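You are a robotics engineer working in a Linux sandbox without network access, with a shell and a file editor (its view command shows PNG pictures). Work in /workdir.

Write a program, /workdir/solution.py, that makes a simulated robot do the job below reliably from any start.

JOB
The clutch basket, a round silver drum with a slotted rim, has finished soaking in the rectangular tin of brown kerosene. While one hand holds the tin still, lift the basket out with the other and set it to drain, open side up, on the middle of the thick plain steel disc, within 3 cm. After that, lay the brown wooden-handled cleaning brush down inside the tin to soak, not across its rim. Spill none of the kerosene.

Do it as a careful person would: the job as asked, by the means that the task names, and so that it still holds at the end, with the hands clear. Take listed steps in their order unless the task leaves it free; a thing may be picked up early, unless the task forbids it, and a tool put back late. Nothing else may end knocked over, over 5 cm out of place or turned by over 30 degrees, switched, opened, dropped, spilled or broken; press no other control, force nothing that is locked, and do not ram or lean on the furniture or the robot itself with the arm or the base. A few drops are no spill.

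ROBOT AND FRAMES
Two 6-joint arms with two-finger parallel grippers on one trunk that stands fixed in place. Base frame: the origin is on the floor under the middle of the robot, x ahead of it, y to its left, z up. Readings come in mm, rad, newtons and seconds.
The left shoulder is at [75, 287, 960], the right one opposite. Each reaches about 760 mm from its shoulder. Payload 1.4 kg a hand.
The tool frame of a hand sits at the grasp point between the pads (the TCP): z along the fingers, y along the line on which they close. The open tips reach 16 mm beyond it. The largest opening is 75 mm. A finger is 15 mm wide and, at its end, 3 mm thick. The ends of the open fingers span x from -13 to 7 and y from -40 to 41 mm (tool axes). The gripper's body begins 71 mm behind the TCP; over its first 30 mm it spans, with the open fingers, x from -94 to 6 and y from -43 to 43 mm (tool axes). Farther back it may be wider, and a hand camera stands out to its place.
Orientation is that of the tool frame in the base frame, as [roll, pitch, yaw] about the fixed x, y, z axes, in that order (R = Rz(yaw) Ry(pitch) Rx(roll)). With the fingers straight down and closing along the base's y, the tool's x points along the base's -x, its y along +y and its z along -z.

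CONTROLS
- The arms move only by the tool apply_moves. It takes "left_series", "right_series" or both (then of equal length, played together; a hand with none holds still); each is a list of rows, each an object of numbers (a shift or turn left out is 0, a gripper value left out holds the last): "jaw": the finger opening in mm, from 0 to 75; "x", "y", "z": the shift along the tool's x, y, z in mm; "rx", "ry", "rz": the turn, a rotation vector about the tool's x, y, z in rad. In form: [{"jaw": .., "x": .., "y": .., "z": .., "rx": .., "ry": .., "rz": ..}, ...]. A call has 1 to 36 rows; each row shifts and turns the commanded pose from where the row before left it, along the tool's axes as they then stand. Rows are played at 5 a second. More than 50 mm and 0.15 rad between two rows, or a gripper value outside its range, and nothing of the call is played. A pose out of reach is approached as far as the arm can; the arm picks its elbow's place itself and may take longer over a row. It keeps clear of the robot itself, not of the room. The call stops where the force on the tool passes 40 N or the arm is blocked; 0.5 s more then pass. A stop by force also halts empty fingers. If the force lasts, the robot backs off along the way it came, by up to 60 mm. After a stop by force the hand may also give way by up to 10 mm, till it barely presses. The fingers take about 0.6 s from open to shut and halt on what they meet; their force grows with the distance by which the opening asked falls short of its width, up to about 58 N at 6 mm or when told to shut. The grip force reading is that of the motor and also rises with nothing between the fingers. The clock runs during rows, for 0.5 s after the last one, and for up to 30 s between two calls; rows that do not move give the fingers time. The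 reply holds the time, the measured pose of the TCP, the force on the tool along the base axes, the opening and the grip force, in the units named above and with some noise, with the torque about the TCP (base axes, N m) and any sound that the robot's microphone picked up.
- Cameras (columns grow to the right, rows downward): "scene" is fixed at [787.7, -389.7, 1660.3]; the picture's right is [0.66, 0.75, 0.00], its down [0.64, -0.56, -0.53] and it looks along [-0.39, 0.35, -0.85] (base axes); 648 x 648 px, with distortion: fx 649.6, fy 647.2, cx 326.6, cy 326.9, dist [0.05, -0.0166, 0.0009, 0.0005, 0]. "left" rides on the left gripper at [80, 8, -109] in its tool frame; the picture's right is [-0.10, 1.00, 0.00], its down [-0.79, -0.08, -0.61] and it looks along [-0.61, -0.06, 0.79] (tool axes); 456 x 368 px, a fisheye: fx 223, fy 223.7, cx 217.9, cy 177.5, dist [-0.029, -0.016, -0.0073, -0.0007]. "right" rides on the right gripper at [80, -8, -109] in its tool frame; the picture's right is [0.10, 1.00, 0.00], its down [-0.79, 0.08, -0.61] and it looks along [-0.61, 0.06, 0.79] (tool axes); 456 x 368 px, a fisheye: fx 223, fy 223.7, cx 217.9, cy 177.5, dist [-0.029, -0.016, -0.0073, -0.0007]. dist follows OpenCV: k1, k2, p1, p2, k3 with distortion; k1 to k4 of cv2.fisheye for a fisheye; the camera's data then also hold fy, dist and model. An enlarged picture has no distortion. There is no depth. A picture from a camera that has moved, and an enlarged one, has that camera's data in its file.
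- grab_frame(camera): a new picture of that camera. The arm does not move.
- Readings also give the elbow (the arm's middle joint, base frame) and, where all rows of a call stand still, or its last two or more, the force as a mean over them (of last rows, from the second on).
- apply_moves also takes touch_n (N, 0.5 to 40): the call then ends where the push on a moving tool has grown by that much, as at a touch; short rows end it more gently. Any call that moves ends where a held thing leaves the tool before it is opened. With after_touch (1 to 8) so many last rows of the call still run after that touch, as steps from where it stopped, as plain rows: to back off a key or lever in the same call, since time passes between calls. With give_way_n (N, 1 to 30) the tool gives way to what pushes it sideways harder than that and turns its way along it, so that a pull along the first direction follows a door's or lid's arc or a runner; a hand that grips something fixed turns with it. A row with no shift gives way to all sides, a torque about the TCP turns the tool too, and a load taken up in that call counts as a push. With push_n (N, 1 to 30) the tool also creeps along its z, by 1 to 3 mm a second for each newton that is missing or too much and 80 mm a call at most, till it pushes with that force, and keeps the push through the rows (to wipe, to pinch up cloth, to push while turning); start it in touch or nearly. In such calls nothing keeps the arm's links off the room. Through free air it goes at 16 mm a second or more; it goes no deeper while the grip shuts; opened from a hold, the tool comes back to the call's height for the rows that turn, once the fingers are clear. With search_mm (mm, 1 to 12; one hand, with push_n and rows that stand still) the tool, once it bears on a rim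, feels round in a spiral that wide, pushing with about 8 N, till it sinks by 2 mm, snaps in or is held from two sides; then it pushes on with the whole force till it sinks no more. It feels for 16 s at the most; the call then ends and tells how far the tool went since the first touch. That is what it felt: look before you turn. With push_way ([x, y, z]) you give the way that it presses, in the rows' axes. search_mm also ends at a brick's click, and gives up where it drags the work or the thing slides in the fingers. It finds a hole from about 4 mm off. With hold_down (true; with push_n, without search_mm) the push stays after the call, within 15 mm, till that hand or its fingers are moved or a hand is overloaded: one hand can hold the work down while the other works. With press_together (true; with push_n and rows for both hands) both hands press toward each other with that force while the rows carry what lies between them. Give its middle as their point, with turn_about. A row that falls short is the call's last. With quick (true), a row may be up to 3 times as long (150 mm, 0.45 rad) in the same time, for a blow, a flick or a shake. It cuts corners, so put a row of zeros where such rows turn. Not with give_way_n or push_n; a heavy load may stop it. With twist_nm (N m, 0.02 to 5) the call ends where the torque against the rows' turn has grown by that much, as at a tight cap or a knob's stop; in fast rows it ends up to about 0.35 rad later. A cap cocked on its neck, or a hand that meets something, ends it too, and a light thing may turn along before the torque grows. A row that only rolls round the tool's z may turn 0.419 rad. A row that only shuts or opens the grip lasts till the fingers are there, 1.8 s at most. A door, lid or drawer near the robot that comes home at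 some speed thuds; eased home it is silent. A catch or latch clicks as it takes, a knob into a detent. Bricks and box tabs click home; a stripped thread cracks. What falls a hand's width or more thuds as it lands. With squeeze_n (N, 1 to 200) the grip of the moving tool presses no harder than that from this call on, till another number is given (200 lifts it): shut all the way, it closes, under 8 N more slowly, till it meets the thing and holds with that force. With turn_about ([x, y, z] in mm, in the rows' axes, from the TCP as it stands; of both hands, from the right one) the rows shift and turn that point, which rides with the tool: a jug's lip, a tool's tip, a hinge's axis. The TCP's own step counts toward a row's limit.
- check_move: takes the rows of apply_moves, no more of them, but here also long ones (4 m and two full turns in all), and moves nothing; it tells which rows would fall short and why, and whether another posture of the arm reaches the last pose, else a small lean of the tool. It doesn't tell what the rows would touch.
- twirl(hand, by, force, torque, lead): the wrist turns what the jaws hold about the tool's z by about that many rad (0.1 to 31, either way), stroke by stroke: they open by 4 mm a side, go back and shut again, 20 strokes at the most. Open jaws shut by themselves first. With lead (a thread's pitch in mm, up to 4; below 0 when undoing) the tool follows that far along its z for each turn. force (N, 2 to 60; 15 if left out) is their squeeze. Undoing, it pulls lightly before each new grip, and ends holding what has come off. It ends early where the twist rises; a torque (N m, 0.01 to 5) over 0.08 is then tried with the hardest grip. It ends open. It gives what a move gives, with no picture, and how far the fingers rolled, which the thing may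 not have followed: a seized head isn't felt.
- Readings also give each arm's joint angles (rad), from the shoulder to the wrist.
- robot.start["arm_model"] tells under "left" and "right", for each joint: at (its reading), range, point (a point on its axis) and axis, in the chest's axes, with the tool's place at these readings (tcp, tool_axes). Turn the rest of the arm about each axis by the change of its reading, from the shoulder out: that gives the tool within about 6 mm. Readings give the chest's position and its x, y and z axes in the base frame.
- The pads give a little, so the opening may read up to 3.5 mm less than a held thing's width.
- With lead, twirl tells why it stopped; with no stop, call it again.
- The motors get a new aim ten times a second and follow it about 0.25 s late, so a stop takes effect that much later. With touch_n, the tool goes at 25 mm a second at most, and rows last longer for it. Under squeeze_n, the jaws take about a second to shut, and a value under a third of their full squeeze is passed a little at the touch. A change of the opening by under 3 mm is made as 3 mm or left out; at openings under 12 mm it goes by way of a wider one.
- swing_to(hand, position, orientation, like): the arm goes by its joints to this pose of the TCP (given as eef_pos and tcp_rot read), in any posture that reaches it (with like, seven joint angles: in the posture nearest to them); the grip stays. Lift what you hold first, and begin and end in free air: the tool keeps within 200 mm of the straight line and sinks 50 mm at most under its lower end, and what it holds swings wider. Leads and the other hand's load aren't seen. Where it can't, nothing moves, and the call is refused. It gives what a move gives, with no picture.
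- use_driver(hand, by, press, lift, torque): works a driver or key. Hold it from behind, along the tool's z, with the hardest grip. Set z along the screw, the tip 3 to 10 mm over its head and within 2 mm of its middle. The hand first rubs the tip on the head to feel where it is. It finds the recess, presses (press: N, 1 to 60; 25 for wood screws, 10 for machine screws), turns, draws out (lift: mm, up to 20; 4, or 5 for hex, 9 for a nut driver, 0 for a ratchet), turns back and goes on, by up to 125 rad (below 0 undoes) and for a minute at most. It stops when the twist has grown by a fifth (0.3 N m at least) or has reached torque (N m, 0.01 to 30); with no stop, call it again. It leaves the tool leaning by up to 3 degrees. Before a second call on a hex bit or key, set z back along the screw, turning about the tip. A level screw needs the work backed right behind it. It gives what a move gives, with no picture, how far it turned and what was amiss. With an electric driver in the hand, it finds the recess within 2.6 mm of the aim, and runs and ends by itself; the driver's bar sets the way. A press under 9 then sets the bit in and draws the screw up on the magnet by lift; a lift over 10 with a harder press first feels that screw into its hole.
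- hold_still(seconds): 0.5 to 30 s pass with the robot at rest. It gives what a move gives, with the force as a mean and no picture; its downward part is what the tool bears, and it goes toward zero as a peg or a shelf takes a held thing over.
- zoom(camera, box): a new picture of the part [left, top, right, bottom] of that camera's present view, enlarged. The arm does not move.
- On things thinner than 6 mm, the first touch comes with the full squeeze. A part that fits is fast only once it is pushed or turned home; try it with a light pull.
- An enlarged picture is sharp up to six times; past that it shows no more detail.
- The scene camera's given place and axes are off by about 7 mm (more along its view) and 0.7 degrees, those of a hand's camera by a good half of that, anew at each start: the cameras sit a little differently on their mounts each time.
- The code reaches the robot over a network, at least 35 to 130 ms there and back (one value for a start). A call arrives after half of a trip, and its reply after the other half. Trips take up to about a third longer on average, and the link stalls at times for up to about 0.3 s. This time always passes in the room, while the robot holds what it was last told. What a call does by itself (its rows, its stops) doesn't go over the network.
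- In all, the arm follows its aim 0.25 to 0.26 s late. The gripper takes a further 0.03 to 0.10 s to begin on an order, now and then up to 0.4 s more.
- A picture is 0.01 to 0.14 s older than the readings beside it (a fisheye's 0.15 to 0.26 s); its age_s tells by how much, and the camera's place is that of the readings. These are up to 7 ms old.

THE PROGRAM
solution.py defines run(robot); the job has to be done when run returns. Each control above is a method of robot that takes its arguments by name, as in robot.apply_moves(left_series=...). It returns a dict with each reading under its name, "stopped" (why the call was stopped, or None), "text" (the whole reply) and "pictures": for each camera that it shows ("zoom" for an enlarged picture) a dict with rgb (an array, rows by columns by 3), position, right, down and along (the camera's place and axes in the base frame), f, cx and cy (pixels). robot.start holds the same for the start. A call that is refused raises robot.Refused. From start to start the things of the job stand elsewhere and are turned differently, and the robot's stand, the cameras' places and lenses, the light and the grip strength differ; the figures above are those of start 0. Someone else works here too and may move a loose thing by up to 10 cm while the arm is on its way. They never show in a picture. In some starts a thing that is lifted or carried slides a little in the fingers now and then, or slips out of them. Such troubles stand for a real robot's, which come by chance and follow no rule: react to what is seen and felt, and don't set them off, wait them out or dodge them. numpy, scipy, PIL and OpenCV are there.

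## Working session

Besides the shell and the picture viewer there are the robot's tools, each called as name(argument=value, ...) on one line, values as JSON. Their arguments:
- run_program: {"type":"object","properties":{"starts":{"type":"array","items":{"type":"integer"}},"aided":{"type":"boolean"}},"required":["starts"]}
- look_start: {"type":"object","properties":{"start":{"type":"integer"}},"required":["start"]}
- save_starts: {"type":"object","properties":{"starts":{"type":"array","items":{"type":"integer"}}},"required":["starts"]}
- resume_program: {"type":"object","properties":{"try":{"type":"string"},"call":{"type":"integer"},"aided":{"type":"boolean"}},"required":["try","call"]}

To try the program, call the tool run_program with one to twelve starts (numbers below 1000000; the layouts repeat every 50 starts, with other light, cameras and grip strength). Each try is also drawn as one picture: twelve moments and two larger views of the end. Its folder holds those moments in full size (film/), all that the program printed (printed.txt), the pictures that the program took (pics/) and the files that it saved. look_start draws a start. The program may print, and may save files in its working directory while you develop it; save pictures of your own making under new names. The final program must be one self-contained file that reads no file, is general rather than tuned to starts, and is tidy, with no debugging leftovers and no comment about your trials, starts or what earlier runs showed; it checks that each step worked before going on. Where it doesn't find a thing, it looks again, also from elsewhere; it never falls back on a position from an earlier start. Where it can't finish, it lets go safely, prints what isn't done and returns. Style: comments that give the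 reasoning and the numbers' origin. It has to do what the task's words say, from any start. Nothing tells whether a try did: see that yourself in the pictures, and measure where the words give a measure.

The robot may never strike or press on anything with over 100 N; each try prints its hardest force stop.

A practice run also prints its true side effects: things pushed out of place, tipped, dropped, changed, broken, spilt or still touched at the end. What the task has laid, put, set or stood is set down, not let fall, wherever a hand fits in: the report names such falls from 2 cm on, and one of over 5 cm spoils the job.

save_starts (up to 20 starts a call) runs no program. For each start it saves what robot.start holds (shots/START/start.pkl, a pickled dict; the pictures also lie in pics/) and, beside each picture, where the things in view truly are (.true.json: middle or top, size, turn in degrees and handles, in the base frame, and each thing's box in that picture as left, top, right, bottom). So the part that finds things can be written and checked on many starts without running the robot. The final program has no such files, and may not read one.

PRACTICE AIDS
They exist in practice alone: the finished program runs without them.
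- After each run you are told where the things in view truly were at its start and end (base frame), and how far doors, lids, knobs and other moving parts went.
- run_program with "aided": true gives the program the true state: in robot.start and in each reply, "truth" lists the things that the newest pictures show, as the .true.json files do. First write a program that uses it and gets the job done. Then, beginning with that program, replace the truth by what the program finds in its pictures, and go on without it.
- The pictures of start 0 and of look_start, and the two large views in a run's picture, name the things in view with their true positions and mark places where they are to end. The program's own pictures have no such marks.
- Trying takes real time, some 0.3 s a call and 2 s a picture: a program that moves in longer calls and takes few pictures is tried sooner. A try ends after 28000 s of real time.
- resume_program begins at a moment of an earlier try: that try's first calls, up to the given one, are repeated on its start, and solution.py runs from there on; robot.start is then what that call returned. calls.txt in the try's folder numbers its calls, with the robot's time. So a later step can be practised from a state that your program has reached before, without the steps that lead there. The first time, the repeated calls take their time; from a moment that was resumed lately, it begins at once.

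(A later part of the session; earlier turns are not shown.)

```bash
cd /workdir && cat dev/wrap.py dev/lib.py dev/t_rec.py dev/show.py dev/full.py dev/edit.py dev/build.sh; ls runs | tail -30; nproc
```

```text
# ---- development logging only
import pickle, time, copy
np.set_printoptions(precision=1, suppress=True, linewidth=200)
LOG = open('log.txt', 'w'); REC = []; TRUTH = {}; NOW = [0]
def note(*a): print(f'{NOW[0]:5.1f}', *a, file=LOG, flush=True)
def D(a, b): return difference(a, b) * [1, 1, 1, 57.3, 57.3, 57.3]
def desc(p): return f"{p[:3,3]} az{azimuth(p):.0f} t{np.degrees(np.arccos(-p[2,2])):.0f}"
def tdesc(p): return f"{p[:3,3]} y{heading(p):.0f} p{-np.degrees(np.arcsin(p[2,0])):.0f} r{np.degrees(np.arcsin(p[2,1])):.0f}"
def tr(n):
    t = TRUTH.get(n)
    return '' if not t else f"T{t['centre']} y{t.get('yaw')} s{t.get('tilt')}"
def wrap(owner, name, after):
    old = getattr(owner, name)
    def new(*a, **k):
        try: r = old(*a, **k)
        except Trouble as e:
            note('  !', name, e); raise
        after(r, *a, **k); return r
    setattr(owner, name, new)
_pic = Job.picture
def picture(self, camera):
    r = self.robot.grab_frame(camera=camera); TRUTH.clear()
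    TRUTH.update({t['name'].split()[-1]: t for t in r.get('truth', [])})
    return r['pictures'][camera]
Job.picture = picture
_tr = Hand.take_readings
def take(self, reply): NOW[0] = reply.get('t', 0); _tr(self, reply)
Hand.take_readings = take
def rec(kind, view, **k):
    REC.append(dict(kind=kind, picture=dict(view.picture), camera=view.camera, tool=view.tool, doubt=view.doubt, open=view.open.copy(), truth=dict(TRUTH), **k))
    return len(REC) - 1
def a_spot(r, self, thing, view, area):
    n = rec('spot', view, name=thing.name, pose=thing.pose, area=area, tin=self.tin.pose, result=tuple(r))
    note(f'#{n} spot', thing.name, view.hand.name if view.hand else 'scene', f'm{r.merit:.2f}', tdesc(r.pose), 'hand', D(view.tool, r.tool), tr(thing.name))
wrap(Job, 'spot', a_spot)
_sh = Job.see_held
def see_held(self, hand, picture):
    global fit
    before = hand.pose @ hand.held; old = fit; got = []
    def f(*a, **k): got.append((a[0], old(*a, **k))); return got[-1][1]
    fit = f
    try: _sh(self, hand, picture)
    finally: fit = old
    view, r = got[-1]
    n = rec('held', view, name=hand.carried.name, pose=before, tin=self.tin.pose, result=tuple(r))
    now = hand.pose @ inverse(r.tool) @ r.pose
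    note(f'#{n} held', hand.carried.name, f'm{r.merit:.2f}', tdesc(now), 'slid', D(before, now), 'open', hand.opening, tr(hand.carried.name))
Job.see_held = see_held
wrap(Hand, 'touch_down', lambda r, h, p: note(h.name, f'touch {r:.1f}', D(p, h.pose)))
wrap(Hand, 'grip', lambda r, h, *a, **k: note(h.name, 'grip', h.opening))
wrap(Hand, 'release', lambda r, h, *a, **k: note(h.name, 'release', desc(h.pose)))
wrap(Hand, 'lower', lambda r, h, p: note(h.name, 'lowered', desc(p), D(p, h.pose)))
_bit = Job.brush_in_tin
def a_move(r, h, p, *a, **k):
    if h.miss(p) > 6: note(h.name, 'MISS', desc(p), D(p, h.pose), np.degrees(h.load))
wrap(Hand, 'move', a_move)
wrap(Hand, 'play', lambda *a, **k: None)
STEPS = []
_st = Hand.step_to
def step_to(self, pose, speed):
    before, load = self.angles, self.load
    lag = _st(self, pose, speed)
    STEPS.append(dict(t=NOW[0], name=self.name, before=before, load=load, aim=lag + self.angles, after=self.angles, goal=self.solve(self.as_read(pose), self.angles)[0], miss=D(pose, self.pose), carried=self.carried and self.carried.name, pos=pose[:3, 3]))
    return lag
Hand.step_to = step_to
_choose = choose
def choose(hand, options, former=None):
    p = _choose(hand, options, former)
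    if former is None or apart(p, former) > 15 or angle(p, former) > 8: note(hand.name, 'plan', desc(p))
    return p
_run = run
def run(robot):
    t0 = time.process_time()
    try: _run(robot)
    finally:
        note('cpu', round(time.process_time() - t0)); pickle.dump(REC, open('rec.pkl', 'wb')); pickle.dump(STEPS, open('steps.pkl', 'wb'))
import sys,pickle,time,json,glob,os
from PIL import Image
exec(''.join(open(f'/workdir/src/{f}.py').read() for f in('10_geometry','20_vision','30_hand','40_job')))
np.set_printoptions(precision=1,suppress=True,linewidth=170)
def load(f):
    c=json.load(open(f.replace('.png','.json')))
    c={k:(np.array(v) if isinstance(v,list) else v) for k,v in c.items()}
    c['rgb']=np.array(Image.open(f).convert('RGB'));return c
def draw(v,shape,pose,im=None,col=(0,255,0),k=1):
    im=cv2.resize(v.picture['rgb'],None,fx=k,fy=k,interpolation=cv2.INTER_CUBIC) if im is None else im
    for p in (v.project(place(pose,shape.points))+.5)*k-.5: cv2.circle(im,(int(round(p[0])),int(round(p[1]))),0,col,-1)
    return im
from lib import *
def mkview(r):
    v=View(r['picture']);v.camera=r['camera'];v.tool=r['tool'];v.open=r['open']
    v.doubt=np.diag(r['doubt']) if np.ndim(r['doubt'])==1 else r['doubt'];return v
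def tdesc(p): return f"{p[:3,3]} y{heading(p):.0f} p{-np.degrees(np.arcsin(p[2,0])):.1f} r{np.degrees(np.arcsin(p[2,1])):.1f}"
def grip_doubt(tool,sig=(5,3,5,1.5,4,1.5)):
    return block_diag(tool[:3,:3],tool[:3,:3])@np.diag(np.r_[sig[:3],np.radians(sig[3:])])
if __name__=='__main__':
  R=pickle.load(open(sys.argv[1]+'/rec.pkl','rb'));which=list(map(int,sys.argv[3:])) or range(len(R))
  for n in which:
    r=R[n]
    if r['name']!=sys.argv[2] and sys.argv[2]!='all':continue
    things={t.name:t for t in job_things()};th=things[r['name']];things['tin'].pose=r['tin'];th.pose=r['pose'];v=mkview(r);T=r['truth'].get(r['name'])
    t0=time.time()
    if r['kind']=='spot':
        b=th.spot(v,r['area'],None if th.name=='tin' else r['tin']);p=b.pose
    else:
        v.doubt=grip_doubt(v.tool);b=fit(v,th.shape,r['pose'],spread(),r['tin'],tries=16);p=v.tool@inverse(b.tool)@b.pose
    print(n,r['kind'],r['name'],'scene' if r['picture']['rgb'].shape[0]>600 else 'hand',f"old {r['result'][0]:.2f} new {b.merit:.2f}",tdesc(p),difference(v.tool,b.tool)*[1,1,1,57,57,57],T and (T['centre'],T['yaw'],T['tilt']),f'{time.time()-t0:.1f}s')
from t_rec import *
ims=[]
for a in sys.argv[1:]:
    run,n=a.split(':');r=pickle.load(open(f'runs/{run}/rec.pkl','rb'))[int(n)];v=mkview(r)
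    things={t.name:t for t in job_things()};th=things[r['name']];things['tin'].pose=r['tin'];th.pose=r['pose']
    if os.environ.get('OLD'): b=Sighting(*r['result'])
    elif r['kind']=='spot': b=th.spot(v,r['area'],None if th.name=='tin' else r['tin'])
    else: v.doubt=grip_doubt(v.tool);b=fit(v,th.shape,r['pose'],spread(),r['tin'],tries=16)
    p=v.tool@inverse(b.tool)@b.pose;k=int(os.environ.get('K',4))
    im=cv2.resize(v.picture['rgb'],None,fx=k,fy=k,interpolation=cv2.INTER_CUBIC);im=np.clip(255*(im/255.)**.7,0,255).astype(np.uint8)
    P=place(p,th.shape.points);sight=v.camera[:3,3]-P;front=(sight*(th.shape.normals@p[:3,:3].T)).sum(1)/np.linalg.norm(sight,axis=1)
    used=(th.shape.facing*(front-.1)>=0)&v.shows(P,None if th.name=='tin' else r['tin'])
    px=(v.project(P)+.5)*k-.5
    for q in px[used]: cv2.circle(im,tuple(map(int,q.round())),1,(0,255,0),-1)
    c=np.clip(((px.min(0)+px.max(0))/2).astype(int),(300,400),(im.shape[1]-300,im.shape[0]-400))
    ims.append(im[c[1]-400:c[1]+400,c[0]-300:c[0]+300]);print(a,round(b.merit,2))
Image.fromarray(np.hstack(ims)).save('dev/a.png')
# whole recorded views, upright, with the hidden part darkened and the recorded fit in green
from t_rec import *
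ims=[]
for a in sys.argv[1:]:
    run,n=a.split(':');r=pickle.load(open(f'runs/{run}/rec.pkl','rb'))[int(n)];v=mkview(r)
    th={t.name:t for t in job_things()}[r['name']];b=Sighting(*r['result']);p=v.tool@inverse(b.tool)@b.pose;k=1.5
    im=np.clip(255*(v.picture['rgb']/255.)**.7,0,255)
    im[v.open==0]*=(1,.6,.6)
    im=cv2.resize(im.astype(np.uint8),None,fx=k,fy=k,interpolation=cv2.INTER_CUBIC)
    for q in (v.project(place(p,th.shape.points))+.5)*k-.5: cv2.circle(im,tuple(map(int,q.round())),0,(0,255,0),-1)
    if im.shape[0]<600: im=im[::-1,::-1]
    ims.append(im[:552,:684] if im.shape[0]<600 else im[250:802,150:834])
while len(ims)%2: ims.append(ims[0]*0)
Image.fromarray(np.vstack([np.hstack(ims[i:i+2]) for i in range(0,len(ims),2)])).save('dev/a.png')
def sub(f,a,b):
    f={'g':'src/10_geometry.py','v':'src/20_vision.py','h':'src/30_hand.py','j':'src/40_job.py'}.get(f,f)
    s=open(f).read(); assert s.count(a)==1,(f,a,s.count(a)); open(f,'w').write(s.replace(a,b))
def cut(f,a,b,new):
    f={'g':'src/10_geometry.py','v':'src/20_vision.py','h':'src/30_hand.py','j':'src/40_job.py'}.get(f,f)
    s=open(f).read(); assert s.count(a)==1,(f,a,s.count(a)); i=s.index(a); j=s.index(b,i) if b else len(s); open(f,'w').write(s[:i]+new+s[j:])
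#!/bin/bash
# usage: build.sh file...   (concatenates the library with the given files into solution.py)
cd /workdir; cat src/10_geometry.py src/20_vision.py src/30_hand.py src/40_job.py "$@" > solution.py; python3 -m py_compile solution.py
011_start4
012_start17
013_start1
013_start13
013_start17
013_start2
014_start2
015_start1
015_start11
015_start12
015_start2
015_start27
015_start3
015_start30
015_start32
016_start1
017_start1
018_start1
019_start1
019_start10
019_start15
019_start18
019_start20
019_start21
019_start22
019_start24
019_start28
019_start29
019_start35
019_start37
2
```

```bash
cd /workdir && for s in 28 1 10 18; do echo "== $s"; cut -c1-190 runs/019_start$s/log.txt | grep -v "MISS" | head -90; done | cut -c1-170 | head -260
```

```text
== 28
  0.0 #0 spot tin scene m0.92 [555.4 -23.4 835. ] y0 p-0 r0 hand [ 0.   0.   1.2 -0.  -0.  -0. ] T[560.0, -30.0, 797.0] y-90.0 s0
  0.0 #1 spot brush scene m0.94 [605.2 237.  772.5] y-118 p-1 r0 hand [ 0.   0.  -9.5 -0.  -0.  -0. ] T[603.0, 235.0, 767.0] y-119.0 s1
  0.0 #2 spot disc scene m0.97 [ 480.1 -375.5  786. ] y-0 p-0 r0 hand [ 0.   0.   3.4 -0.  -0.  -0. ] T[484.0, -379.0, 773.0] y-115.0 s0
  0.0 #3 spot basket scene m0.70 [557.  -24.1 806. ] y0 p-0 r0 hand [ 0.   0.  -3.3 -0.  -0.  -0. ] T[560.0, -30.0, 785.0] y-90.0 s0
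  6.7 left plan [535.   81.8 825. ] az0 t19
 11.3 #4 spot tin left m0.61 [552.1 -30.5 835. ] y-5 p-0 r0 hand [-2.   2.3  7.7 -3.8 -2.7 -1.5] T[560.0, -30.0, 797.0] y-90.0 s0
 11.3 left plan [541.6  76.2 825. ] az-5 t25
 16.2 #5 spot tin left m0.61 [553.8 -28.9 835. ] y-5 p-0 r0 hand [-0.1  0.1 -0.  -0.4  0.1  0.2] T[560.0, -30.0, 797.0] y-90.0 s0
 18.3 #6 spot tin left m0.53 [555.6 -26.  835. ] y-4 p-0 r0 hand [ 0.  -0.  -0.3 -0.   0.2  0.2] T[560.0, -30.0, 797.0] y-90.0 s0
 23.5 left lowered [543.7  80.5 825. ] az-4 t25 [ 1.  -0.6 -0.9 -0.  -0.1 -0. ]
 27.4 left grip 3.6
 28.6 right plan [541.9 -81.4 799.4] az-15 t26
 32.1 #7 spot tin right m0.52 [576.7 -22.6 835. ] y-2 p-0 r0 hand [ 1.5  1.5 -1.3 -2.1  2.8 -0.8] T[561.0, -30.0, 797.0] y-90.0 s0
 32.1 #8 spot basket right m0.74 [573.8 -25.6 806. ] y-2 p-0 r0 hand [ 0.2  0.1 -4.9 -0.4  0.1 -0.1] T[561.0, -30.0, 785.0] y-90.0 s0
 36.6 #9 spot tin right m0.29 [576.2 -26.1 835. ] y-2 p-0 r0 hand [ 0.   0.2 -0.9  0.2  0.   0.1] T[561.0, -30.0, 797.0] y-90.0 s0
 36.6 #10 spot basket right m0.61 [575.3 -28.1 806. ] y-2 p-0 r0 hand [ 0.1 -0.  -1.4 -0.1 -0.1  0.1] T[561.0, -30.0, 785.0] y-90.0 s0
 40.4 right lowered [558.2 -84.8 805.4] az-17 t26 [-0.3  0.7 -1.1 -0.  -0.3 -0. ]
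 43.7 right touch -4.4 [-1.9 -0.4 -4.4 -0.4  0.4 -0. ]
 46.3 right grip 5.9
 59.5 right plan [ 456.3 -430.7  819.9] az-16 t26
 68.1 #11 held basket m0.24 [ 478.9 -378.3  908.4] y-2 p1 r-0 slid [ 4.  -3.4 -0.8 -0.3  0.7 -0.2] open 5.9 T[472.0, -371.0, 889.0] y-103.0 s2
 68.1 #12 spot disc right m0.57 [ 499.1 -385.5  786. ] y-1 p-0 r0 hand [-0.1  0.   1.2 -0.   0.1  0. ] T[484.0, -379.0, 773.0] y-115.0 s0
 68.1 right plan [ 475.5 -440.8  819.9] az-15 t26
 69.8 #13 held basket m0.25 [ 500.4 -389.3  907.9] y-2 p3 r0 slid [ 5.2 -3.7 -0.7  0.3  3.  -0.6] open 5.9 T[493.0, -381.0, 887.0] y-102.0 s2
 69.8 #14 spot disc right m0.71 [ 500.3 -385.7  786. ] y-1 p-0 r0 hand [-0.1 -0.   1.8  0.2  0.1  0. ] T[484.0, -379.0, 773.0] y-115.0 s0
 74.5 right lowered [ 471.9 -437.3  829.7] az-15 t29 [-0.6 -1.2 -0.6  0.  -0.   0. ]
 76.7 right touch 5.8 [ 1.  -0.9  5.8 -0.1 -0.2  0.1]
 79.6 right release [ 471.4 -440.6  824.9] az-15 t29
 82.6 #15 spot basket right m0.56 [ 502.9 -387.8  829. ] y-14 p-0 r0 hand [ 0.2 -0.  -3.  -0.2 -0.2  0.1] T[489.0, -379.0, 808.0] y-103.0 s0
 82.6 #16 spot disc right m0.14 [ 487.8 -389.5  786. ] y-1 p-0 r0 hand [ 0.  -0.1  0.1 -0.   0.  -0. ] T[484.0, -379.0, 773.0] y-115.0 s0
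 88.4 left release [547.4  78.5 824.3] az-4 t25
 91.3 #17 spot tin left m0.58 [555.9 -30.  835. ] y-5 p-0 r0 hand [-0.1 -0.   0.3 -0.1 -0.2  0.1] T[562.0, -31.0, 797.0] y-90.0 s0
 93.0 left plan [619.4 263.5 776.1] az47 t40
 99.1 #18 spot brush left m0.65 [600.7 241.9 772.5] y-123 p-1 r0 hand [ 0.1  0.2 -2.1 -0.  -0.   0.1] T[603.0, 235.0, 767.0] y-119.0 s1
105.5 #19 spot brush left m0.69 [599.6 238.6 772.5] y-123 p-1 r0 hand [ 0.1  0.2 -1.3  0.3 -0.1  0.1] T[603.0, 235.0, 767.0] y-119.0 s1
114.3 left lowered [621.7 272.1 782.4] az42 t35 [ 1.1 -0.6  0.7 -0.3 -0.2  0.1]
116.8 left touch 0.7 [ 2.5 -0.2  0.7  0.1 -0.4  0.1]
119.9 left grip 19.9
122.2   ! play the left hand stopped short: stopped in row 6 (left hand): the held thing left the tool; the commanded pose is now the measured one
122.2   ! move the left hand stopped short: stopped in row 6 (left hand): the held thing left the tool; the commanded pose is now the measured one
124.5 left release [601.8 273.8 852.7] az42 t35
126.1 #20 spot brush left m0.67 [589.1 251.2 772.5] y-139 p-1 r0 hand [-0.  -0.1 -1.4  0.2 -0.3  0. ] T[592.0, 249.0, 767.0] y-134.0 s1
128.3 left plan [604.2 264.4 777. ] az41 t30
131.2 #21 spot brush left m0.77 [589.7 251.2 772.5] y-138 p-1 r0 hand [-0.   0.  -1.3  0.3 -0.1 -0. ] T[592.0, 249.0, 767.0] y-134.0 s1
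131.2 left plan [619.7 277.7 776.4] az42 t35
136.8 #22 spot brush left m0.66 [588.5 253.9 772.5] y-139 p-1 r0 hand [ 0.1 -0.2  0.1  0.1 -0.2  0.1] T[592.0, 249.0, 767.0] y-134.0 s1
136.8 left plan [603.7 267.1 777. ] az41 t30
140.6 #23 spot brush left m0.78 [589.1 250.8 772.5] y-139 p-1 r0 hand [-0.   0.2 -0.4  0.3 -0.1 -0. ] T[592.0, 249.0, 767.0] y-134.0 s1
140.6 left plan [619.3 277.2 776.4] az41 t35
147.3 #24 spot brush left m0.67 [588.4 255.  772.5] y-139 p-1 r0 hand [ 0.   0.1 -0.1  0.2  0.  -0. ] T[592.0, 249.0, 767.0] y-134.0 s1
147.3 left plan [603.5 268.2 777. ] az41 t30
150.9 #25 spot brush left m0.77 [589.  253.  772.5] y-139 p-1 r0 hand [-0.  -0.  -0.1  0.1 -0.  -0. ] T[592.0, 249.0, 767.0] y-134.0 s1
150.9 left plan [619.2 279.5 776.4] az41 t35
154.8 #26 spot brush left m0.70 [587.5 255.3 772.5] y-139 p-1 r0 hand [ 0.1 -0.1 -1.3  0.1 -0.1  0. ] T[592.0, 249.0, 767.0] y-134.0 s1
154.8 left plan [602.6 268.5 777. ] az41 t30
159.7 #27 spot brush left m0.77 [588.7 251.4 772.5] y-139 p-1 r0 hand [-0.1  0.2  0.4  0.2  0.   0. ] T[592.0, 249.0, 767.0] y-134.0 s1
159.7 left plan [618.9 277.7 776.4] az41 t35
164.5 #28 spot brush left m0.66 [587.3 254.  772.5] y-139 p-1 r0 hand [ 0.1 -0.2 -0.6  0.  -0.1  0. ] T[592.0, 249.0, 767.0] y-134.0 s1
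164.5 left plan [602.4 267.2 777. ] az41 t30
169.0 left plan [602.4 267.2 777. ] az41 t30
171.9 #29 spot brush left m0.77 [588.8 251.5 772.5] y-139 p-1 r0 hand [ 0.1 -0.   0.5 -0.1  0.1  0. ] T[592.0, 249.0, 767.0] y-134.0 s1
171.9 left plan [619.  277.9 776.4] az41 t35
176.8 #30 spot brush left m0.69 [586.1 255.8 772.5] y-139 p-1 r0 hand [ 0.   0.   0.2  0.3 -0.1 -0. ] T[592.0, 249.0, 767.0] y-134.0 s1
176.8 left plan [601.1 269.1 777. ] az41 t30
180.5 #31 spot brush left m0.75 [588.4 253.2 772.5] y-139 p-1 r0 hand [-0.1  0.2 -0.7  0.1  0.2  0. ] T[592.0, 249.0, 767.0] y-134.0 s1
186.6 #32 spot brush left m0.68 [588.7 252.  772.5] y-139 p-1 r0 hand [-0.   0.1  2.4 -0.5  0.3  0. ] T[592.0, 249.0, 767.0] y-134.0 s1
197.1 left lowered [604.  265.3 783. ] az41 t30 [ 0.3 -0.4 -2.1  0.  -0.2  0.4]
199.6 left touch -0.7 [ 2.6 -1.  -0.7 -0.2 -0.7  0. ]
202.2 left grip 19.9
204.8 #33 held brush m0.60 [559.1 249.1 890. ] y-140 p-0 r-1 slid [ 0.4 -0.7 -1.9  1.2 -0.7 -0.7] open 19.9 T[562.0, 247.0, 887.0] y-135.0 s1
204.8 left plan [476.8 322.2 781. ] az96 t30
216.3 left lowered [476.8 322.2 791. ] az96 t30 [-0.3  0.1 -2.4  0.1  0.3  0.1]
218.8 left touch 1.6 [ 1.4 -0.4  1.6 -0.1 -0.4 -0.1]
221.2 left release [479.6 321.7 782.8] az96 t30
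226.8 #34 spot brush left m0.55 [480.  302.8 772.5] y-85 p-1 r0 hand [ 0.1 -0.2  0.  -0.1 -0.1 -0. ] T[487.0, 299.0, 767.0] y-81.0 s1
228.9 left plan [477.4 332.7 776.1] az-85 t42
238.5 #35 spot brush left m0.66 [488.  299.6 772.5] y-85 p-1 r0 hand [-0.6  0.2 -5.3  0.5  0.7 -0.1] T[487.0, 299.0, 767.0] y-81.0 s1
242.3 #36 spot brush left m0.66 [487.9 301.2 772.5] y-85 p-1 r0 hand [ 0.  -0.1  1.2  0.   0.1  0. ] T[487.0, 299.0, 767.0] y-81.0 s1
249.0 left lowered [485.2 331.2 782.1] az-85 t42 [ 1.  -0.2 -0.8 -0.1 -0.3  0.1]
252.2 left touch -2.5 [ 1.3 -0.8 -2.5 -0.2 -0.5  0. ]
254.8 left grip 20.2
258.5 #37 held brush m0.34 [473.7 298.7 897.2] y-85 p-1 r1 slid [-0.9 -1.9 -2.5 -0.2  0.1  0.1] open 20.2 T[477.0, 299.0, 895.0] y-81.0 s1
258.5 left plan [513.9  34.6 858.8] az-60 t31
263.2 #38 held brush m0.38 [526.    9.5 900.7] y-60 p12 r0 slid [-1.1 -0.2 -1.7  1.1  0.4 -0.9] open 20.2 T[528.0, 5.0, 904.0] y-56.0 s11
263.2 #39 spot tin left m0.51 [559.9 -27.9 835. ] y-5 p-0 r0 hand [-0.3 -0.1  2.2 -0.  -0.  -0. ] T[562.0, -31.0, 797.0] y-90.0 s0
270.0 left lowered [519.   37.2 859.9] az-60 t32 [ 0.1  0.4 -0.3 -0.1 -0.1 -0. ]
275.9 left lowered [530.4  17.3 810.9] az-60 t32 [ 1.7  0.6  0.3 -0.1 -0.2  0. ]
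278.1 left release [532.   17.7 811.1] az-59 t32
282.2 #40 spot tin left m0.48 [563.7 -27.8 835. ] y-5 p-0 r0 hand [-0.2 -0.   1.4  0.3  0.4 -0.1] T[562.0, -31.0, 797.0] y-90.0 s0
282.2 #41 spot brush left m0.58 [550.6  -3.  788. ] y-62 p-6 r2 hand [-0.3 -0.4 -1.  -0.4  0.3  0.1] T[550.0, -12.0, 781.0] y-58.0 s7
== 1
  0.0 #0 spot tin scene m0.86 [608.8 -28.7 835. ] y-1 p-0 r0 hand [ 0.   0.   6.1 -0.  -0.   0. ] T[610.0, -30.0, 797.0] y-90.0 s0
  0.0 #1 spot brush scene m0.83 [690.2 238.9 772.5] y104 p-1 r0 hand [ 0.   0.   1.9 -0.  -0.   0. ] T[684.0, 243.0, 767.0] y105.0 s1
  0.0 #2 spot disc scene m0.90 [ 662.8 -246.5  786. ] y-0 p-0 r0 hand [ 0.   0.   1.3 -0.  -0.   0. ] T[662.0, -244.0, 773.0] y113.0 s0
  0.0 #3 spot basket scene m0.72 [614.1 -33.  806. ] y-0 p-0 r0 hand [ 0.   0.  -2.7 -0.  -0.   0. ] T[610.0, -30.0, 785.0] y-90.0 s0
  6.1 left plan [590.4  76.9 825. ] az-1 t31
  9.9 #4 spot tin left m0.45 [619.9 -37.8 835. ] y2 p-0 r0 hand [ 0.5  0.6 -2.5 -0.4  2.  -0. ] T[610.0, -30.0, 797.0] y-90.0 s0
 13.7 #5 spot tin left m0.44 [616.8 -40.5 835. ] y2 p-0 r0 hand [ 0.1  0.2 -5.   0.4  0.5  0.1] T[610.0, -30.0, 797.0] y-90.0 s0
 19.8 left lowered [593.9  64.2 825. ] az2 t31 [-0.7  0.2  0.6  0.2  0.3 -0. ]
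 23.4 left grip 3.9
 24.8 right plan [598.6 -90.2 798.7] az-15 t41
 30.1 #6 spot tin right m0.42 [618.1 -33.8 835. ] y-0 p-0 r0 hand [-0.4 -2.6  0.2 -2.8 -0.1  1.7] T[611.0, -31.0, 797.0] y-90.0 s0
 30.1 #7 spot basket right m0.72 [615.2 -36.2 806. ] y-0 p-0 r0 hand [-0.1  0.2 -3.4  0.   0.5  0.1] T[611.0, -30.0, 785.0] y-90.0 s0
 32.5 #8 spot tin right m0.24 [615.5 -35.6 835. ] y-1 p-0 r0 hand [0.2 0.1 1.8 0.3 0.1 0. ] T[611.0, -31.0, 797.0] y-90.0 s0
 32.5 #9 spot basket right m0.59 [614.  -35.3 806. ] y-1 p-0 r0 hand [ 0.1 -0.1  0.7  0.2  0.2 -0. ] T[611.0, -31.0, 785.0] y-90.0 s0
 38.8 right lowered [598.1 -92.4 804.9] az-16 t38 [-0.5 -0.2 -2.3  0.1 -0.   0.2]
 41.0 right touch -2.3 [ 2.6  1.7 -2.3  0.5 -0.8  0.2]
 43.5 right grip 5.3
 49.2   ! play the right hand stopped short: stopped in row 3 (right hand): the held thing left the tool; the commanded pose is now the measured one
 49.2   ! move the right hand stopped short: stopped in row 3 (right hand): the held thing left the tool; the commanded pose is now the measured one
 51.3 right release [607.7 -98.  840.6] az-16 t40
 53.2 #10 spot tin right m0.37 [618.  -32.1 835. ] y-0 p-0 r0 hand [-0.  -0.1  1.4 -0.2 -0.5  0. ] T[611.0, -31.0, 797.0] y-90.0 s0
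 53.2 #11 spot basket right m0.72 [613.  -39.9 806. ] y-0 p-0 r0 hand [ 0.2  0.1 -3.2 -0.2  0.4  0. ] T[608.0, -35.0, 785.0] y-90.0 s0
 55.2 right plan [597.4 -97.  798.7] az-15 t41
 59.4 #12 spot tin right m0.39 [617.2 -30.7 835. ] y-0 p-0 r0 hand [ 0.  -0.1  4.6  0.3 -0.6 -0.1] T[611.0, -31.0, 797.0] y-90.0 s0
 59.4 #13 spot basket right m0.74 [612.1 -38.8 806. ] y0 p-0 r0 hand [ 0.  -0.1 -3.3 -0.2  0.4 -0.1] T[608.0, -35.0, 785.0] y-90.0 s0
 61.8 #14 spot tin right m0.25 [613.7 -32.2 835. ] y-0 p-0 r0 hand [ 0.2  0.1  1.3  0.2 -0.1 -0. ] T[611.0, -31.0, 797.0] y-90.0 s0
 61.8 #15 spot basket right m0.59 [609.9 -38.3 806. ] y0 p-0 r0 hand [-0.  -0.   0.9  0.   0.3  0.1] T[608.0, -35.0, 785.0] y-90.0 s0
 66.5 right lowered [594.9 -95.6 804.9] az-15 t38 [-0.3  0.3 -0.3  0.   0.1  0.3]
 69.6 right touch -1.8 [ 2.9  1.8 -1.8  0.5 -0.7  0.2]
 72.3 right grip 5.3
 78.3   ! play the right hand stopped short: stopped in row 1 (right hand): the held thing left the tool; the commanded pose is now the measured one
 78.3   ! move the right hand stopped short: stopped in row 1 (right hand): the held thing left the tool; the commanded pose is now the measured one
 80.4 right release [601.5 -99.5 838.8] az-15 t39
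 83.1 #16 spot tin right m0.37 [616.  -32.1 835. ] y-0 p-0 r0 hand [ 0.1  0.1  1.8  0.1 -0.3 -0. ] T[611.0, -31.0, 797.0] y-90.0 s0
 83.1 #17 spot basket right m0.71 [607.3 -47.6 806. ] y1 p-0 r0 hand [ 0.2  0.1 -3.5 -0.1  0.1  0. ] T[602.0, -44.0, 785.0] y-89.0 s0
 85.1 right plan [ 592.6 -104.9  798.7] az-14 t41
 87.3 #18 spot tin right m0.43 [616.8 -31.3 835. ] y-0 p-0 r0 hand [-0.1 -0.1  2.8  0.2 -0.6  0. ] T[611.0, -31.0, 797.0] y-90.0 s0
 87.3 #19 spot basket right m0.64 [607.  -48.1 806. ] y1 p-0 r0 hand [ 0.   0.  -2.6 -0.2  0.4 -0. ] T[602.0, -44.0, 785.0] y-89.0 s0
 91.5 #20 spot tin right m0.22 [615.  -31.7 835. ] y-1 p-0 r0 hand [ 0.1  0.   2.2  0.3 -0.1 -0. ] T[611.0, -31.0, 797.0] y-90.0 s0
 91.5 #21 spot basket right m0.59 [605.6 -48.3 806. ] y1 p-0 r0 hand [ 0.1  0.   0.6  0.1  0.4 -0. ] T[602.0, -44.0, 785.0] y-89.0 s0
 97.5 right lowered [ 591.1 -105.7  804.7] az-14 t41 [ 1.  -0.4 -1.6  0.  -0.1 -0.1]
 99.8 right touch -2.2 [ 1.8  0.4 -2.2  0.3 -0.5 -0.1]
102.6 right grip 5.3
111.3   ! play the right hand stopped short: stopped in row 4 (right hand): the held thing left the tool; the commanded pose is now the measured one
111.3   ! move the right hand stopped short: stopped in row 4 (right hand): the held thing left the tool; the commanded pose is now the measured one
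113.5 right release [613.6 -97.1 888.4] az-14 t46
114.6 #22 spot tin right m0.20 [619.5 -28.8 835. ] y0 p-0 r0 hand [-0.2 -0.2 -1.2 -0.1  0.2 -0. ] T[611.0, -31.0, 797.0] y-90.0 s0
114.6 #23 spot basket right m0.64 [607.6 -53.5 806. ] y2 p-0 r0 hand [ 0.1  0.  -1.4  0.   0.1 -0.2] T[603.0, -51.0, 785.0] y-87.0 s0
121.8 left release [593.8  67.  825.6] az3 t30
124.6 #24 spot tin left m0.47 [618.7 -41.7 835. ] y1 p-0 r0 hand [-0.3  0.1  3.2 -0.5 -0.6 -0.1] T[611.0, -31.0, 797.0] y-90.0 s0
126.4 left plan [620.5   4.3 798.7] az-13 t41
130.1 #25 spot tin left m0.48 [615.9 -41.  835. ] y2 p-0 r0 hand [ 0.2 -0.  -2.4  0.3 -0.1 -0. ] T[611.0, -31.0, 797.0] y-90.0 s0
130.1 #26 spot basket left m0.72 [605.9 -58.6 806. ] y4 p-0 r0 hand [ 0.1  0.4 -4.6  0.7  0.2 -0.2] T[603.0, -51.0, 785.0] y-87.0 s0
132.3 #27 spot tin left m0.51 [615.2 -42.1 835. ] y1 p-0 r0 hand [ 0.   0.1  0.8 -0.3  0.2 -0.2] T[611.0, -31.0, 797.0] y-90.0 s0
132.3 #28 spot basket left m0.61 [606.6 -59.6 806. ] y4 p-0 r0 hand [-0.   0.1 -1.5  0.3  0.1  0. ] T[603.0, -51.0, 785.0] y-87.0 s0
136.7 left lowered [617.8  -1.4 804.7] az-11 t41 [ 0.5 -0.6  2.4 -0.2 -0.3 -0. ]
140.9 left touch -6.5 [ 3.  -3.4 -6.5 -0.6 -1.   0.1]
143.6 left grip 5.3
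151.8 left release [627.3  19.  795.2] az-11 t40
156.3 #29 spot tin left m0.47 [615.2 -42.1 835. ] y1 p-0 r0 hand [-0.   0.   5.3 -0.4 -0.5  0. ] T[611.0, -31.0, 797.0] y-90.0 s0
156.3 #30 spot basket left m0.73 [613.1 -40.8 806. ] y6 p-0 r0 hand [ 0.   0.2 -4.5  0.6  0.2 -0.1] T[611.0, -32.0, 785.0] y-86.0 s0
158.3 left plan [593.2  62.8 825. ] az1 t31
162.7 #31 spot tin left m0.48 [617.2 -39.4 835. ] y1 p-0 r0 hand [-0.2 -0.1  4.2 -0.9 -0.9 -0. ] T[611.0, -31.0, 797.0] y-90.0 s0
166.3 #32 spot tin left m0.47 [614.3 -39.7 835. ] y1 p-0 r0 hand [ 0.2  0.  -2.4  0.   0.6  0.1] T[611.0, -31.0, 797.0] y-90.0 s0
169.3 left lowered [593.   65.4 825. ] az1 t34 [-2.  -0.6 -1.7 -0.1  0.2  0.2]
173.2 left grip 3.9
174.1 right plan [603.5 -99.2 798.9] az-9 t38
179.4 #33 spot tin right m0.43 [617.4 -31.  835. ] y-0 p-0 r0 hand [-0.2 -0.6  4.6  0.1 -0.5  0.1] T[611.0, -31.0, 797.0] y-90.0 s0
179.4 #34 spot basket right m0.80 [616.  -35.2 806. ] y4 p-0 r0 hand [ 0.1  0.1 -3.6 -0.1  0.3 -0.2] T[612.0, -32.0, 785.0] y-86.0 s0
182.9 #35 spot tin right m0.24 [615.1 -29.8 835. ] y-1 p-0 r0 hand [ 0.1 -0.1  2.   0.1 -0.   0. ] T[611.0, -31.0, 797.0] y-90.0 s0
182.9 #36 spot basket right m0.60 [614.4 -35.3 806. ] y4 p-0 r0 hand [ 0.1  0.   0.8  0.2  0.2 -0. ] T[612.0, -32.0, 785.0] y-86.0 s0
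190.1 right lowered [603.2 -93.5 804.9] az-11 t38 [ 0.7 -0.2  1.9  0.1 -0.2  0.1]
191.4 right touch 6.6 [ 1.6  0.8  6.6  0.4 -0.7 -0.1]
193.9 right grip 5.3
208.2 right plan [ 645.5 -303.7  830. ] az-11 t38
214.3 #37 held basket m0.37 [ 658.7 -247.9  896.1] y4 p-0 r-1 slid [ 1.3 -1.4 -1.2 -0.7 -0.3 -0.4] open 5.3 T[653.0, -245.0, 874.0] y-87.0 s1
214.3 #38 spot disc right m0.60 [ 670.6 -246.6  786. ] y-1 p-0 r0 hand [-0.2  0.   2.3  0.2  0.1  0. ] T[662.0, -244.0, 773.0] y113.0 s0
218.5 right lowered [ 651.8 -302.4  840.6] az-11 t37 [-0.5  0.4 -1.5  0.2  0.5  0.1]
219.7 right touch 5.9 [ 4.6  0.5  5.9  0.3 -1.1  0.1]
222.6 right release [ 655.2 -302.9  835.2] az-11 t38
225.3 #39 spot basket right m0.56 [ 668.  -245.7  829. ] y4 p-0 r0 hand [ 0.1  0.  -2.9  0.1  0.3 -0. ] T[663.0, -241.0, 808.0] y-86.0 s0
225.3 #40 spot disc right m0.14 [ 725.9 -181.9  786. ] y-1 p-0 r0 hand [-0.   0.   0.1  0.  -0.1  0. ] T[662.0, -244.0, 773.0] y113.0 s0
231.6 left release [590.3  64.6 821.6] az1 t34
233.3 #41 spot tin left m0.49 [617.4 -41.3 835. ] y1 p-0 r0 hand [-0.2  0.   3.  -0.3 -0.3  0.1] T[611.0, -32.0, 797.0] y-90.0 s0
235.3 left plan [695.1 219.4 776.3] az-36 t40
240.8 #42 spot brush left m0.80 [682.2 233.4 772.5] y105 p-1 r0 hand [ 0.   0.2  1.1 -0.4  0.2 -0.1] T[684.0, 243.0, 767.0] y105.0 s1
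240.8 left plan [687.6 214.1 776.3] az-45 t40
245.2 #43 spot brush left m0.78 [680.8 235.5 772.5] y106 p-1 r0 hand [ 0.1 -0.1  0.2 -0.5  0.2 -0.1] T[684.0, 243.0, 767.0] y105.0 s1
250.3 #44 spot brush left m0.79 [681.3 236.3 772.5] y106 p-1 r0 hand [-0.  -0.1  0.1  0.2  0.  -0. ] T[684.0, 243.0, 767.0] y105.0 s1
260.1 left lowered [686.8 216.9 782.3] az-44 t40 [-0.3  0.2 -0.5 -0.1  0.2  0.1]
== 10
  0.0 #0 spot tin scene m0.92 [596.   66.5 835. ] y1 p-0 r0 hand [ 0.   0.   1.7  0.  -0.  -0. ] T[610.0, 70.0, 797.0] y-90.0 s0
  0.0 #1 spot brush scene m0.93 [512.9 347.7 772.5] y-136 p-1 r0 hand [ 0.   0.  -8.2  0.  -0.  -0. ] T[521.0, 359.0, 767.0] y-136.0 s1
  0.0 #2 spot disc scene m0.94 [ 677.8 -270.8  786. ] y-0 p-0 r0 hand [ 0.   0.  -1.6  0.  -0.  -0. ] T[685.0, -264.0, 773.0] y-174.0 s0
  0.0 #3 spot basket scene m0.63 [596.7  65.8 806. ] y1 p-0 r0 hand [ 0.   0.  -2.4  0.  -0.  -0. ] T[610.0, 70.0, 785.0] y-90.0 s0
  6.4 left plan [575.  171.6 825. ] az1 t19
  9.8 #4 spot tin left m0.60 [610.5  69.2 835. ] y1 p-0 r0 hand [ 0.3 -1.1  1.6  1.6  1.2  1.1] T[610.0, 70.0, 797.0] y-90.0 s0
 13.7 #5 spot tin left m0.52 [611.3  68.9 835. ] y1 p-0 r0 hand [-0.1  0.  -1.3  0.4  0.4 -0. ] T[610.0, 70.0, 797.0] y-90.0 s0
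 17.9 left lowered [589.4 173.8 825. ] az1 t22 [-0.1  0.4  1.4  0.1  0.1 -0. ]
 20.7 left grip 3.8
 22.3 right plan [612.8   8.8 798. ] az16 t47
 27.0 #6 spot tin right m0.63 [611.7  65.3 835. ] y-2 p-0 r0 hand [-2.1 -0.6  2.4  0.1 -0.7  1.4] T[610.0, 70.0, 797.0] y-90.0 s0
 27.0 #7 spot basket right m0.73 [607.4  62.4 806. ] y-1 p-0 r0 hand [-0.7  0.2 -3.8  0.   0.4  0.3] T[610.0, 70.0, 785.0] y-90.0 s0
 29.4 #8 spot tin right m0.41 [609.4  67.  835. ] y-1 p-0 r0 hand [ 0.1 -0.1  0.8  0.2 -0.  -0. ] T[610.0, 70.0, 797.0] y-90.0 s0
 29.4 #9 spot basket right m0.62 [607.2  62.7 806. ] y-1 p-0 r0 hand [ 0.  -0.  -1.1 -0.2 -0.1  0. ] T[610.0, 70.0, 785.0] y-90.0 s0
 35.8   ! lower something is in the way of the right hand
 40.1 right plan [590.7   5.8 798. ] az-16 t47
 45.5 #10 spot tin right m0.37 [607.6  66.1 835. ] y-1 p-0 r0 hand [ 0.1  0.1 -0.6  0.3 -0.1 -0.1] T[610.0, 70.0, 797.0] y-90.0 s0
 45.5 #11 spot basket right m0.65 [604.9  64.1 806. ] y-1 p-0 r0 hand [ 0.3  0.1 -3.4  0.   0.4 -0. ] T[610.0, 70.0, 785.0] y-90.0 s0
 50.9 #12 spot tin right m0.34 [607.8  64.1 835. ] y-1 p-0 r0 hand [-0.   0.1  2.3  0.3  0.   0.1] T[610.0, 70.0, 797.0] y-90.0 s0
 50.9 #13 spot basket right m0.63 [605.   63.4 806. ] y-1 p-0 r0 hand [-0.   0.  -0.1  0.1  0.3 -0. ] T[610.0, 70.0, 785.0] y-90.0 s0
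 58.1 right lowered [589.1   6.3 804. ] az-16 t47 [ 1.8  0.6 -1.3  0.3 -0.4  0.1]
 61.4 right touch -6.1 [ 2.7  1.2 -6.1  0.6 -0.7 -0. ]
 64.0 right grip 5.5
 80.4 right plan [ 660.4 -324.   817.5] az-15 t48
 87.7 #14 held basket m0.26 [ 670.4 -270.1  905.1] y-0 p-1 r-1 slid [-1.7  0.  -4.6 -0.4 -1.4  0.1] open 5.2 T[674.0, -269.0, 890.0] y-90.0 s1
 87.7 #15 spot disc right m0.77 [ 683.2 -264.1  786. ] y-1 p-0 r0 hand [-0.5 -0.1  7.2  0.3 -0.4  0.1] T[685.0, -264.0, 773.0] y-174.0 s0
 96.1 right lowered [ 667.4 -317.3  832.1] az-15 t46 [-1.6 -0.1 -0.4 -0.1  0.3 -0.1]
 97.5 right touch 12.5 [ 4.3 -0.2 12.5  0.  -1.4  0.1]
101.4 right release [ 665.7 -319.7  826.5] az-15 t46
104.4 #16 spot basket right m0.60 [ 673.6 -266.6  829. ] y-1 p-0 r0 hand [-0.   0.   0.  -0.2 -0.3  0.2] T[680.0, -264.0, 808.0] y-90.0 s0
104.4 #17 spot disc right m0.23 [ 671.4 -138.3  786. ] y-2 p-0 r0 hand [-0.  -0.1 -0.5 -0.1  0.   0. ] T[685.0, -264.0, 773.0] y-174.0 s0
110.8 left release [591.5 172.  829. ] az2 t23
112.3 #18 spot tin left m0.64 [609.4  67.1 835. ] y1 p-0 r0 hand [-0.1  0.1  1.2 -0.1 -0.3  0. ] T[610.0, 70.0, 797.0] y-90.0 s0
114.0 left plan [534.5 368.7 776.9] az44 t25
118.3 #19 spot brush left m0.62 [520.2 359.2 772.5] y-135 p-1 r0 hand [ 0.   0.1 -2.4  0.3 -0.3 -0.1] T[521.0, 359.0, 767.0] y-136.0 s1
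122.9 #20 spot brush left m0.71 [518.8 359.9 772.5] y-136 p-1 r0 hand [ 0.1 -0.   0.8  0.2 -0.2  0. ] T[521.0, 359.0, 767.0] y-136.0 s1
128.4 left lowered [540.4 381.  782.9] az44 t25 [-0.3 -0.   0.2 -0.3  0.2 -0.3]
130.6 left touch 3.1 [ 0.4  0.3  3.1 -0.1  0.1 -0.1]
133.1 left grip 20.3
135.2   ! play the left hand stopped short: stopped in row 6 (left hand): the held thing left the tool; the commanded pose is now the measured one
135.2   ! move the left hand stopped short: stopped in row 6 (left hand): the held thing left the tool; the commanded pose is now the measured one
137.4 left release [535.4 379.7 864.4] az44 t24
138.8 #21 spot brush left m0.64 [518.5 363.2 772.5] y-137 p-1 r0 hand [-0.1 -0.2 -1.4  0.1 -0.2  0.2] T[519.0, 363.0, 767.0] y-138.0 s1
141.0 left plan [540.5 383.6 776.9] az43 t25
143.8 #22 spot brush left m0.63 [518.9 364.  772.5] y-137 p-1 r0 hand [-0.  -0.  -1.1  0.1 -0.  -0. ] T[519.0, 363.0, 767.0] y-138.0 s1
150.4 #23 spot brush left m0.72 [516.9 363.4 772.5] y-137 p-1 r0 hand [-0.   0.   1.5 -0.1  0.1  0. ] T[519.0, 363.0, 767.0] y-138.0 s1
156.0 left lowered [539.  383.8 782.9] az43 t25 [ 2.1  0.2 -0.4 -0.  -0.3  0. ]
158.2 left touch 2.0 [ 1.1  0.1  2.  -0.  -0.3 -0.1]
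160.9 left grip 20.3
163.4   ! play the left hand stopped short: stopped in row 8 (left hand): the held thing left the tool; the commanded pose is now the measured one
163.4   ! move the left hand stopped short: stopped in row 8 (left hand): the held thing left the tool; the commanded pose is now the measured one
165.6 left release [534.7 382.5 887. ] az43 t24
166.8 #24 spot brush left m0.70 [528.3 371.8 772.5] y-139 p-1 r0 hand [-0.  -0.  -2.1 -0.  -0.   0.1] T[528.0, 373.0, 767.0] y-140.0 s1
169.0 left plan [550.9 391.7 776.9] az41 t25
171.9 #25 spot brush left m0.64 [527.6 374.1 772.5] y-138 p-1 r0 hand [ 0.  -0.1  0.5  0.2 -0.3  0. ] T[528.0, 373.0, 767.0] y-140.0 s1
176.7 #26 spot brush left m0.69 [525.6 373.8 772.5] y-139 p-1 r0 hand [ 0.1  0.   2.6 -0.2  0.1  0. ] T[528.0, 373.0, 767.0] y-140.0 s1
182.1 left lowered [548.3 393.7 782.9] az41 t25 [-0.3  0.2 -1.5 -0.1  0.3 -0.1]
183.2 left touch 3.4 [ 0.2 -0.7  3.4 -0.1  0.1 -0.1]
185.8 left grip 20.3
188.0   ! play the left hand stopped short: stopped in row 6 (left hand): the held thing left the tool; the commanded pose is now the measured one
188.0   ! move the left hand stopped short: stopped in row 6 (left hand): the held thing left the tool; the commanded pose is now the measured one
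190.1 left release [546.6 392.7 865.2] az41 t24
191.5 #27 spot brush left m0.67 [529.4 376.8 772.5] y-141 p-1 r0 hand [ 0.2  0.1 -2.6  0.1 -0.1 -0.2] T[530.0, 376.0, 767.0] y-142.0 s1
193.7 left plan [552.9 395.7 776.9] az39 t25
197.7 #28 spot brush left m0.66 [530.1 378.  772.5] y-141 p-1 r0 hand [-0.  -0.1 -0.6  0.1 -0.1  0. ] T[530.0, 376.0, 767.0] y-142.0 s1
203.3 #29 spot brush left m0.73 [527.4 377.2 772.5] y-141 p-1 r0 hand [ 0.2  0.1  2.5 -0.3  0.2  0. ] T[530.0, 376.0, 767.0] y-142.0 s1
208.9 left lowered [551.  396.1 782.9] az39 t25 [-0.7  0.2 -0.5 -0.1  0.1 -0.1]
210.1 left touch 3.2 [-0.   0.6  3.2 -0.1 -0.1 -0.1]
212.4 left grip 20.3
215.8 #30 held brush m0.56 [526.4 377.2 890.4] y-141 p-0 r0 slid [-0.8 -0.1 -0.9  0.4 -0.8  0.6] open 20.3 T[529.0, 377.0, 885.0] y-141.0 s1
215.8 left plan [470.2 356.4 782.2] az109 t25
226.0 left lowered [470.2 356.4 792.2] az109 t25 [ 0.1  0.9 -2.3 -0.1  0.   0. ]
228.1 left touch 1.2 [ 2.   0.5  1.2 -0.  -0.4  0. ]
230.5 left release [472.5 357.8 784. ] az109 t25
233.8 #31 spot brush left m0.57 [482.5 327.4 772.5] y-70 p-1 r0 hand [-0.   0.  -0.6  0.1  0.1  0. ] T[479.0, 333.0, 767.0] y-72.0 s1
235.7 left plan [472.4 355.7 776.5] az-70 t37
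244.7 #32 spot brush left m0.65 [484.4 343.  772.5] y-70 p-1 r0 hand [ 0.  -0.2 -1.6 -0.3  0.1  0. ] T[479.0, 333.0, 767.0] y-72.0 s1
```

```bash
cd /workdir && for s in 1 10 18; do echo "== $s"; grep -n -B6 -A3 "in the way" runs/019_start$s/log.txt | cut -c1-180; done; cat dev/steps.py
```

```text
== 1
105-269.8 left release [660.3 219.8 874.7] az-45 t40
106-272.1 #45 spot brush left m0.73 [653.9 218.3 772.5] y135 p-1 r0 hand [-0.  -0.  -0.9 -0.3 -0.4  0. ] T[657.0, 227.0, 767.0] y135.0 s1
107-274.6 left plan [668.2 204.2 776.3] az-45 t40
108-278.7 #46 spot brush left m0.76 [654.1 217.  772.5] y135 p-1 r0 hand [-0.   0.1 -1.4 -0.2 -0.1  0. ] T[657.0, 227.0, 767.0] y135.0 s1
109-282.4 left MISS [644.5 202.8 900. ] az-45 t40 [ 0.3 -1.4  9.1 -0.  -0.8 -0.1] [ 0.2  0.5  0.  -0.3 -0.1 -0.1]
110-283.8 #47 spot brush left m0.78 [653.7 220.2 772.5] y135 p-1 r0 hand [ 0.  -0.2  1.1 -0.   0.  -0. ] T[657.0, 227.0, 767.0] y135.0 s1
111:290.0   ! lower something is in the way of the left hand
112-293.9 left plan [667.9 206.  776.3] az-45 t40
113-297.4 #48 spot brush left m0.76 [654.1 218.7 772.5] y135 p-1 r0 hand [-0.   0.1 -1.3 -0.1 -0.1 -0. ] T[657.0, 227.0, 767.0] y135.0 s1
114-305.1 #49 spot brush left m0.79 [653.9 220.6 772.5] y135 p-1 r0 hand [ 0.   0.   0.9  0.2  0.  -0. ] T[657.0, 227.0, 767.0] y135.0 s1
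== 10
9- 20.7 left grip 3.8
10- 22.3 right plan [612.8   8.8 798. ] az16 t47
11- 27.0 #6 spot tin right m0.63 [611.7  65.3 835. ] y-2 p-0 r0 hand [-2.1 -0.6  2.4  0.1 -0.7  1.4] T[610.0, 70.0, 797.0] y-90.0 s0
12- 27.0 #7 spot basket right m0.73 [607.4  62.4 806. ] y-1 p-0 r0 hand [-0.7  0.2 -3.8  0.   0.4  0.3] T[610.0, 70.0, 785.0] y-90.0 s0
13- 29.4 #8 spot tin right m0.41 [609.4  67.  835. ] y-1 p-0 r0 hand [ 0.1 -0.1  0.8  0.2 -0.  -0. ] T[610.0, 70.0, 797.0] y-90.0 s0
14- 29.4 #9 spot basket right m0.62 [607.2  62.7 806. ] y-1 p-0 r0 hand [ 0.  -0.  -1.1 -0.2 -0.1  0. ] T[610.0, 70.0, 785.0] y-90.0 s0
15: 35.8   ! lower something is in the way of the right hand
16- 40.1 right plan [590.7   5.8 798. ] az-16 t47
17- 45.5 #10 spot tin right m0.37 [607.6  66.1 835. ] y-1 p-0 r0 hand [ 0.1  0.1 -0.6  0.3 -0.1 -0.1] T[610.0, 70.0, 797.0] y-90.0 s0
18- 45.5 #11 spot basket right m0.65 [604.9  64.1 806. ] y-1 p-0 r0 hand [ 0.3  0.1 -3.4  0.   0.4 -0. ] T[610.0, 70.0, 785.0] y-90.0 s0
== 18
48-121.9 #24 spot tin left m0.54 [561.1 -29.1 835. ] y-3 p-0 r0 hand [ 0.   0.1  0.3  0.1 -0.1 -0.1] T[561.0, -30.0, 797.0] y-90.0 s0
49-123.6 left plan [515.4 413.8 776.4] az-76 t37
50-133.5 #25 spot brush left m0.66 [506.3 348.9 772.5] y-108 p-1 r0 hand [ 0.   0.1 -2.   0.8  0.2 -0.1] T[497.0, 360.0, 767.0] y-106.0 s1
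51-133.5 left plan [515.8 377.4 776.1] az-78 t42
52-140.0 #26 spot brush left m0.61 [507.3 351.2 772.5] y-108 p-1 r0 hand [-0.1 -0.1 -2.9  0.7  0.1 -0. ] T[497.0, 360.0, 767.0] y-106.0 s1
53-147.5 #27 spot brush left m0.61 [503.9 352.5 772.5] y-108 p-1 r0 hand [ 0.2 -0.1  1.3 -0.2  0.4 -0. ] T[497.0, 360.0, 767.0] y-106.0 s1
54:156.6   ! lower something is in the way of the left hand
55-160.8 left plan [516.2 390.7 776.4] az-78 t37
56-165.6 #28 spot brush left m0.65 [504.4 352.7 772.5] y-108 p-1 r0 hand [-0.  -0.   0.6  0.3  0.1  0. ] T[497.0, 360.0, 767.0] y-106.0 s1
57-173.0 #29 spot brush left m0.66 [501.4 354.6 772.5] y-108 p-1 r0 hand [ 0.   0.2  0.  -0.1  0.3 -0. ] T[497.0, 360.0, 767.0] y-106.0 s1
import pickle,sys,numpy as np
np.set_printoptions(precision=1,suppress=True,linewidth=200)
S=pickle.load(open(f'runs/{sys.argv[1]}/steps.pkl','rb'));a,b=float(sys.argv[2]),float(sys.argv[3])
d=np.degrees
for s in S:
    if a<=s['t']<=b: print(f"{s['t']:.1f}",s['name'][0],s['pos'],'miss',s['miss'],'load',d(s['load']),'lag',d(s['aim']-s['after']),'moved',d(s['after']-s['before']))
```

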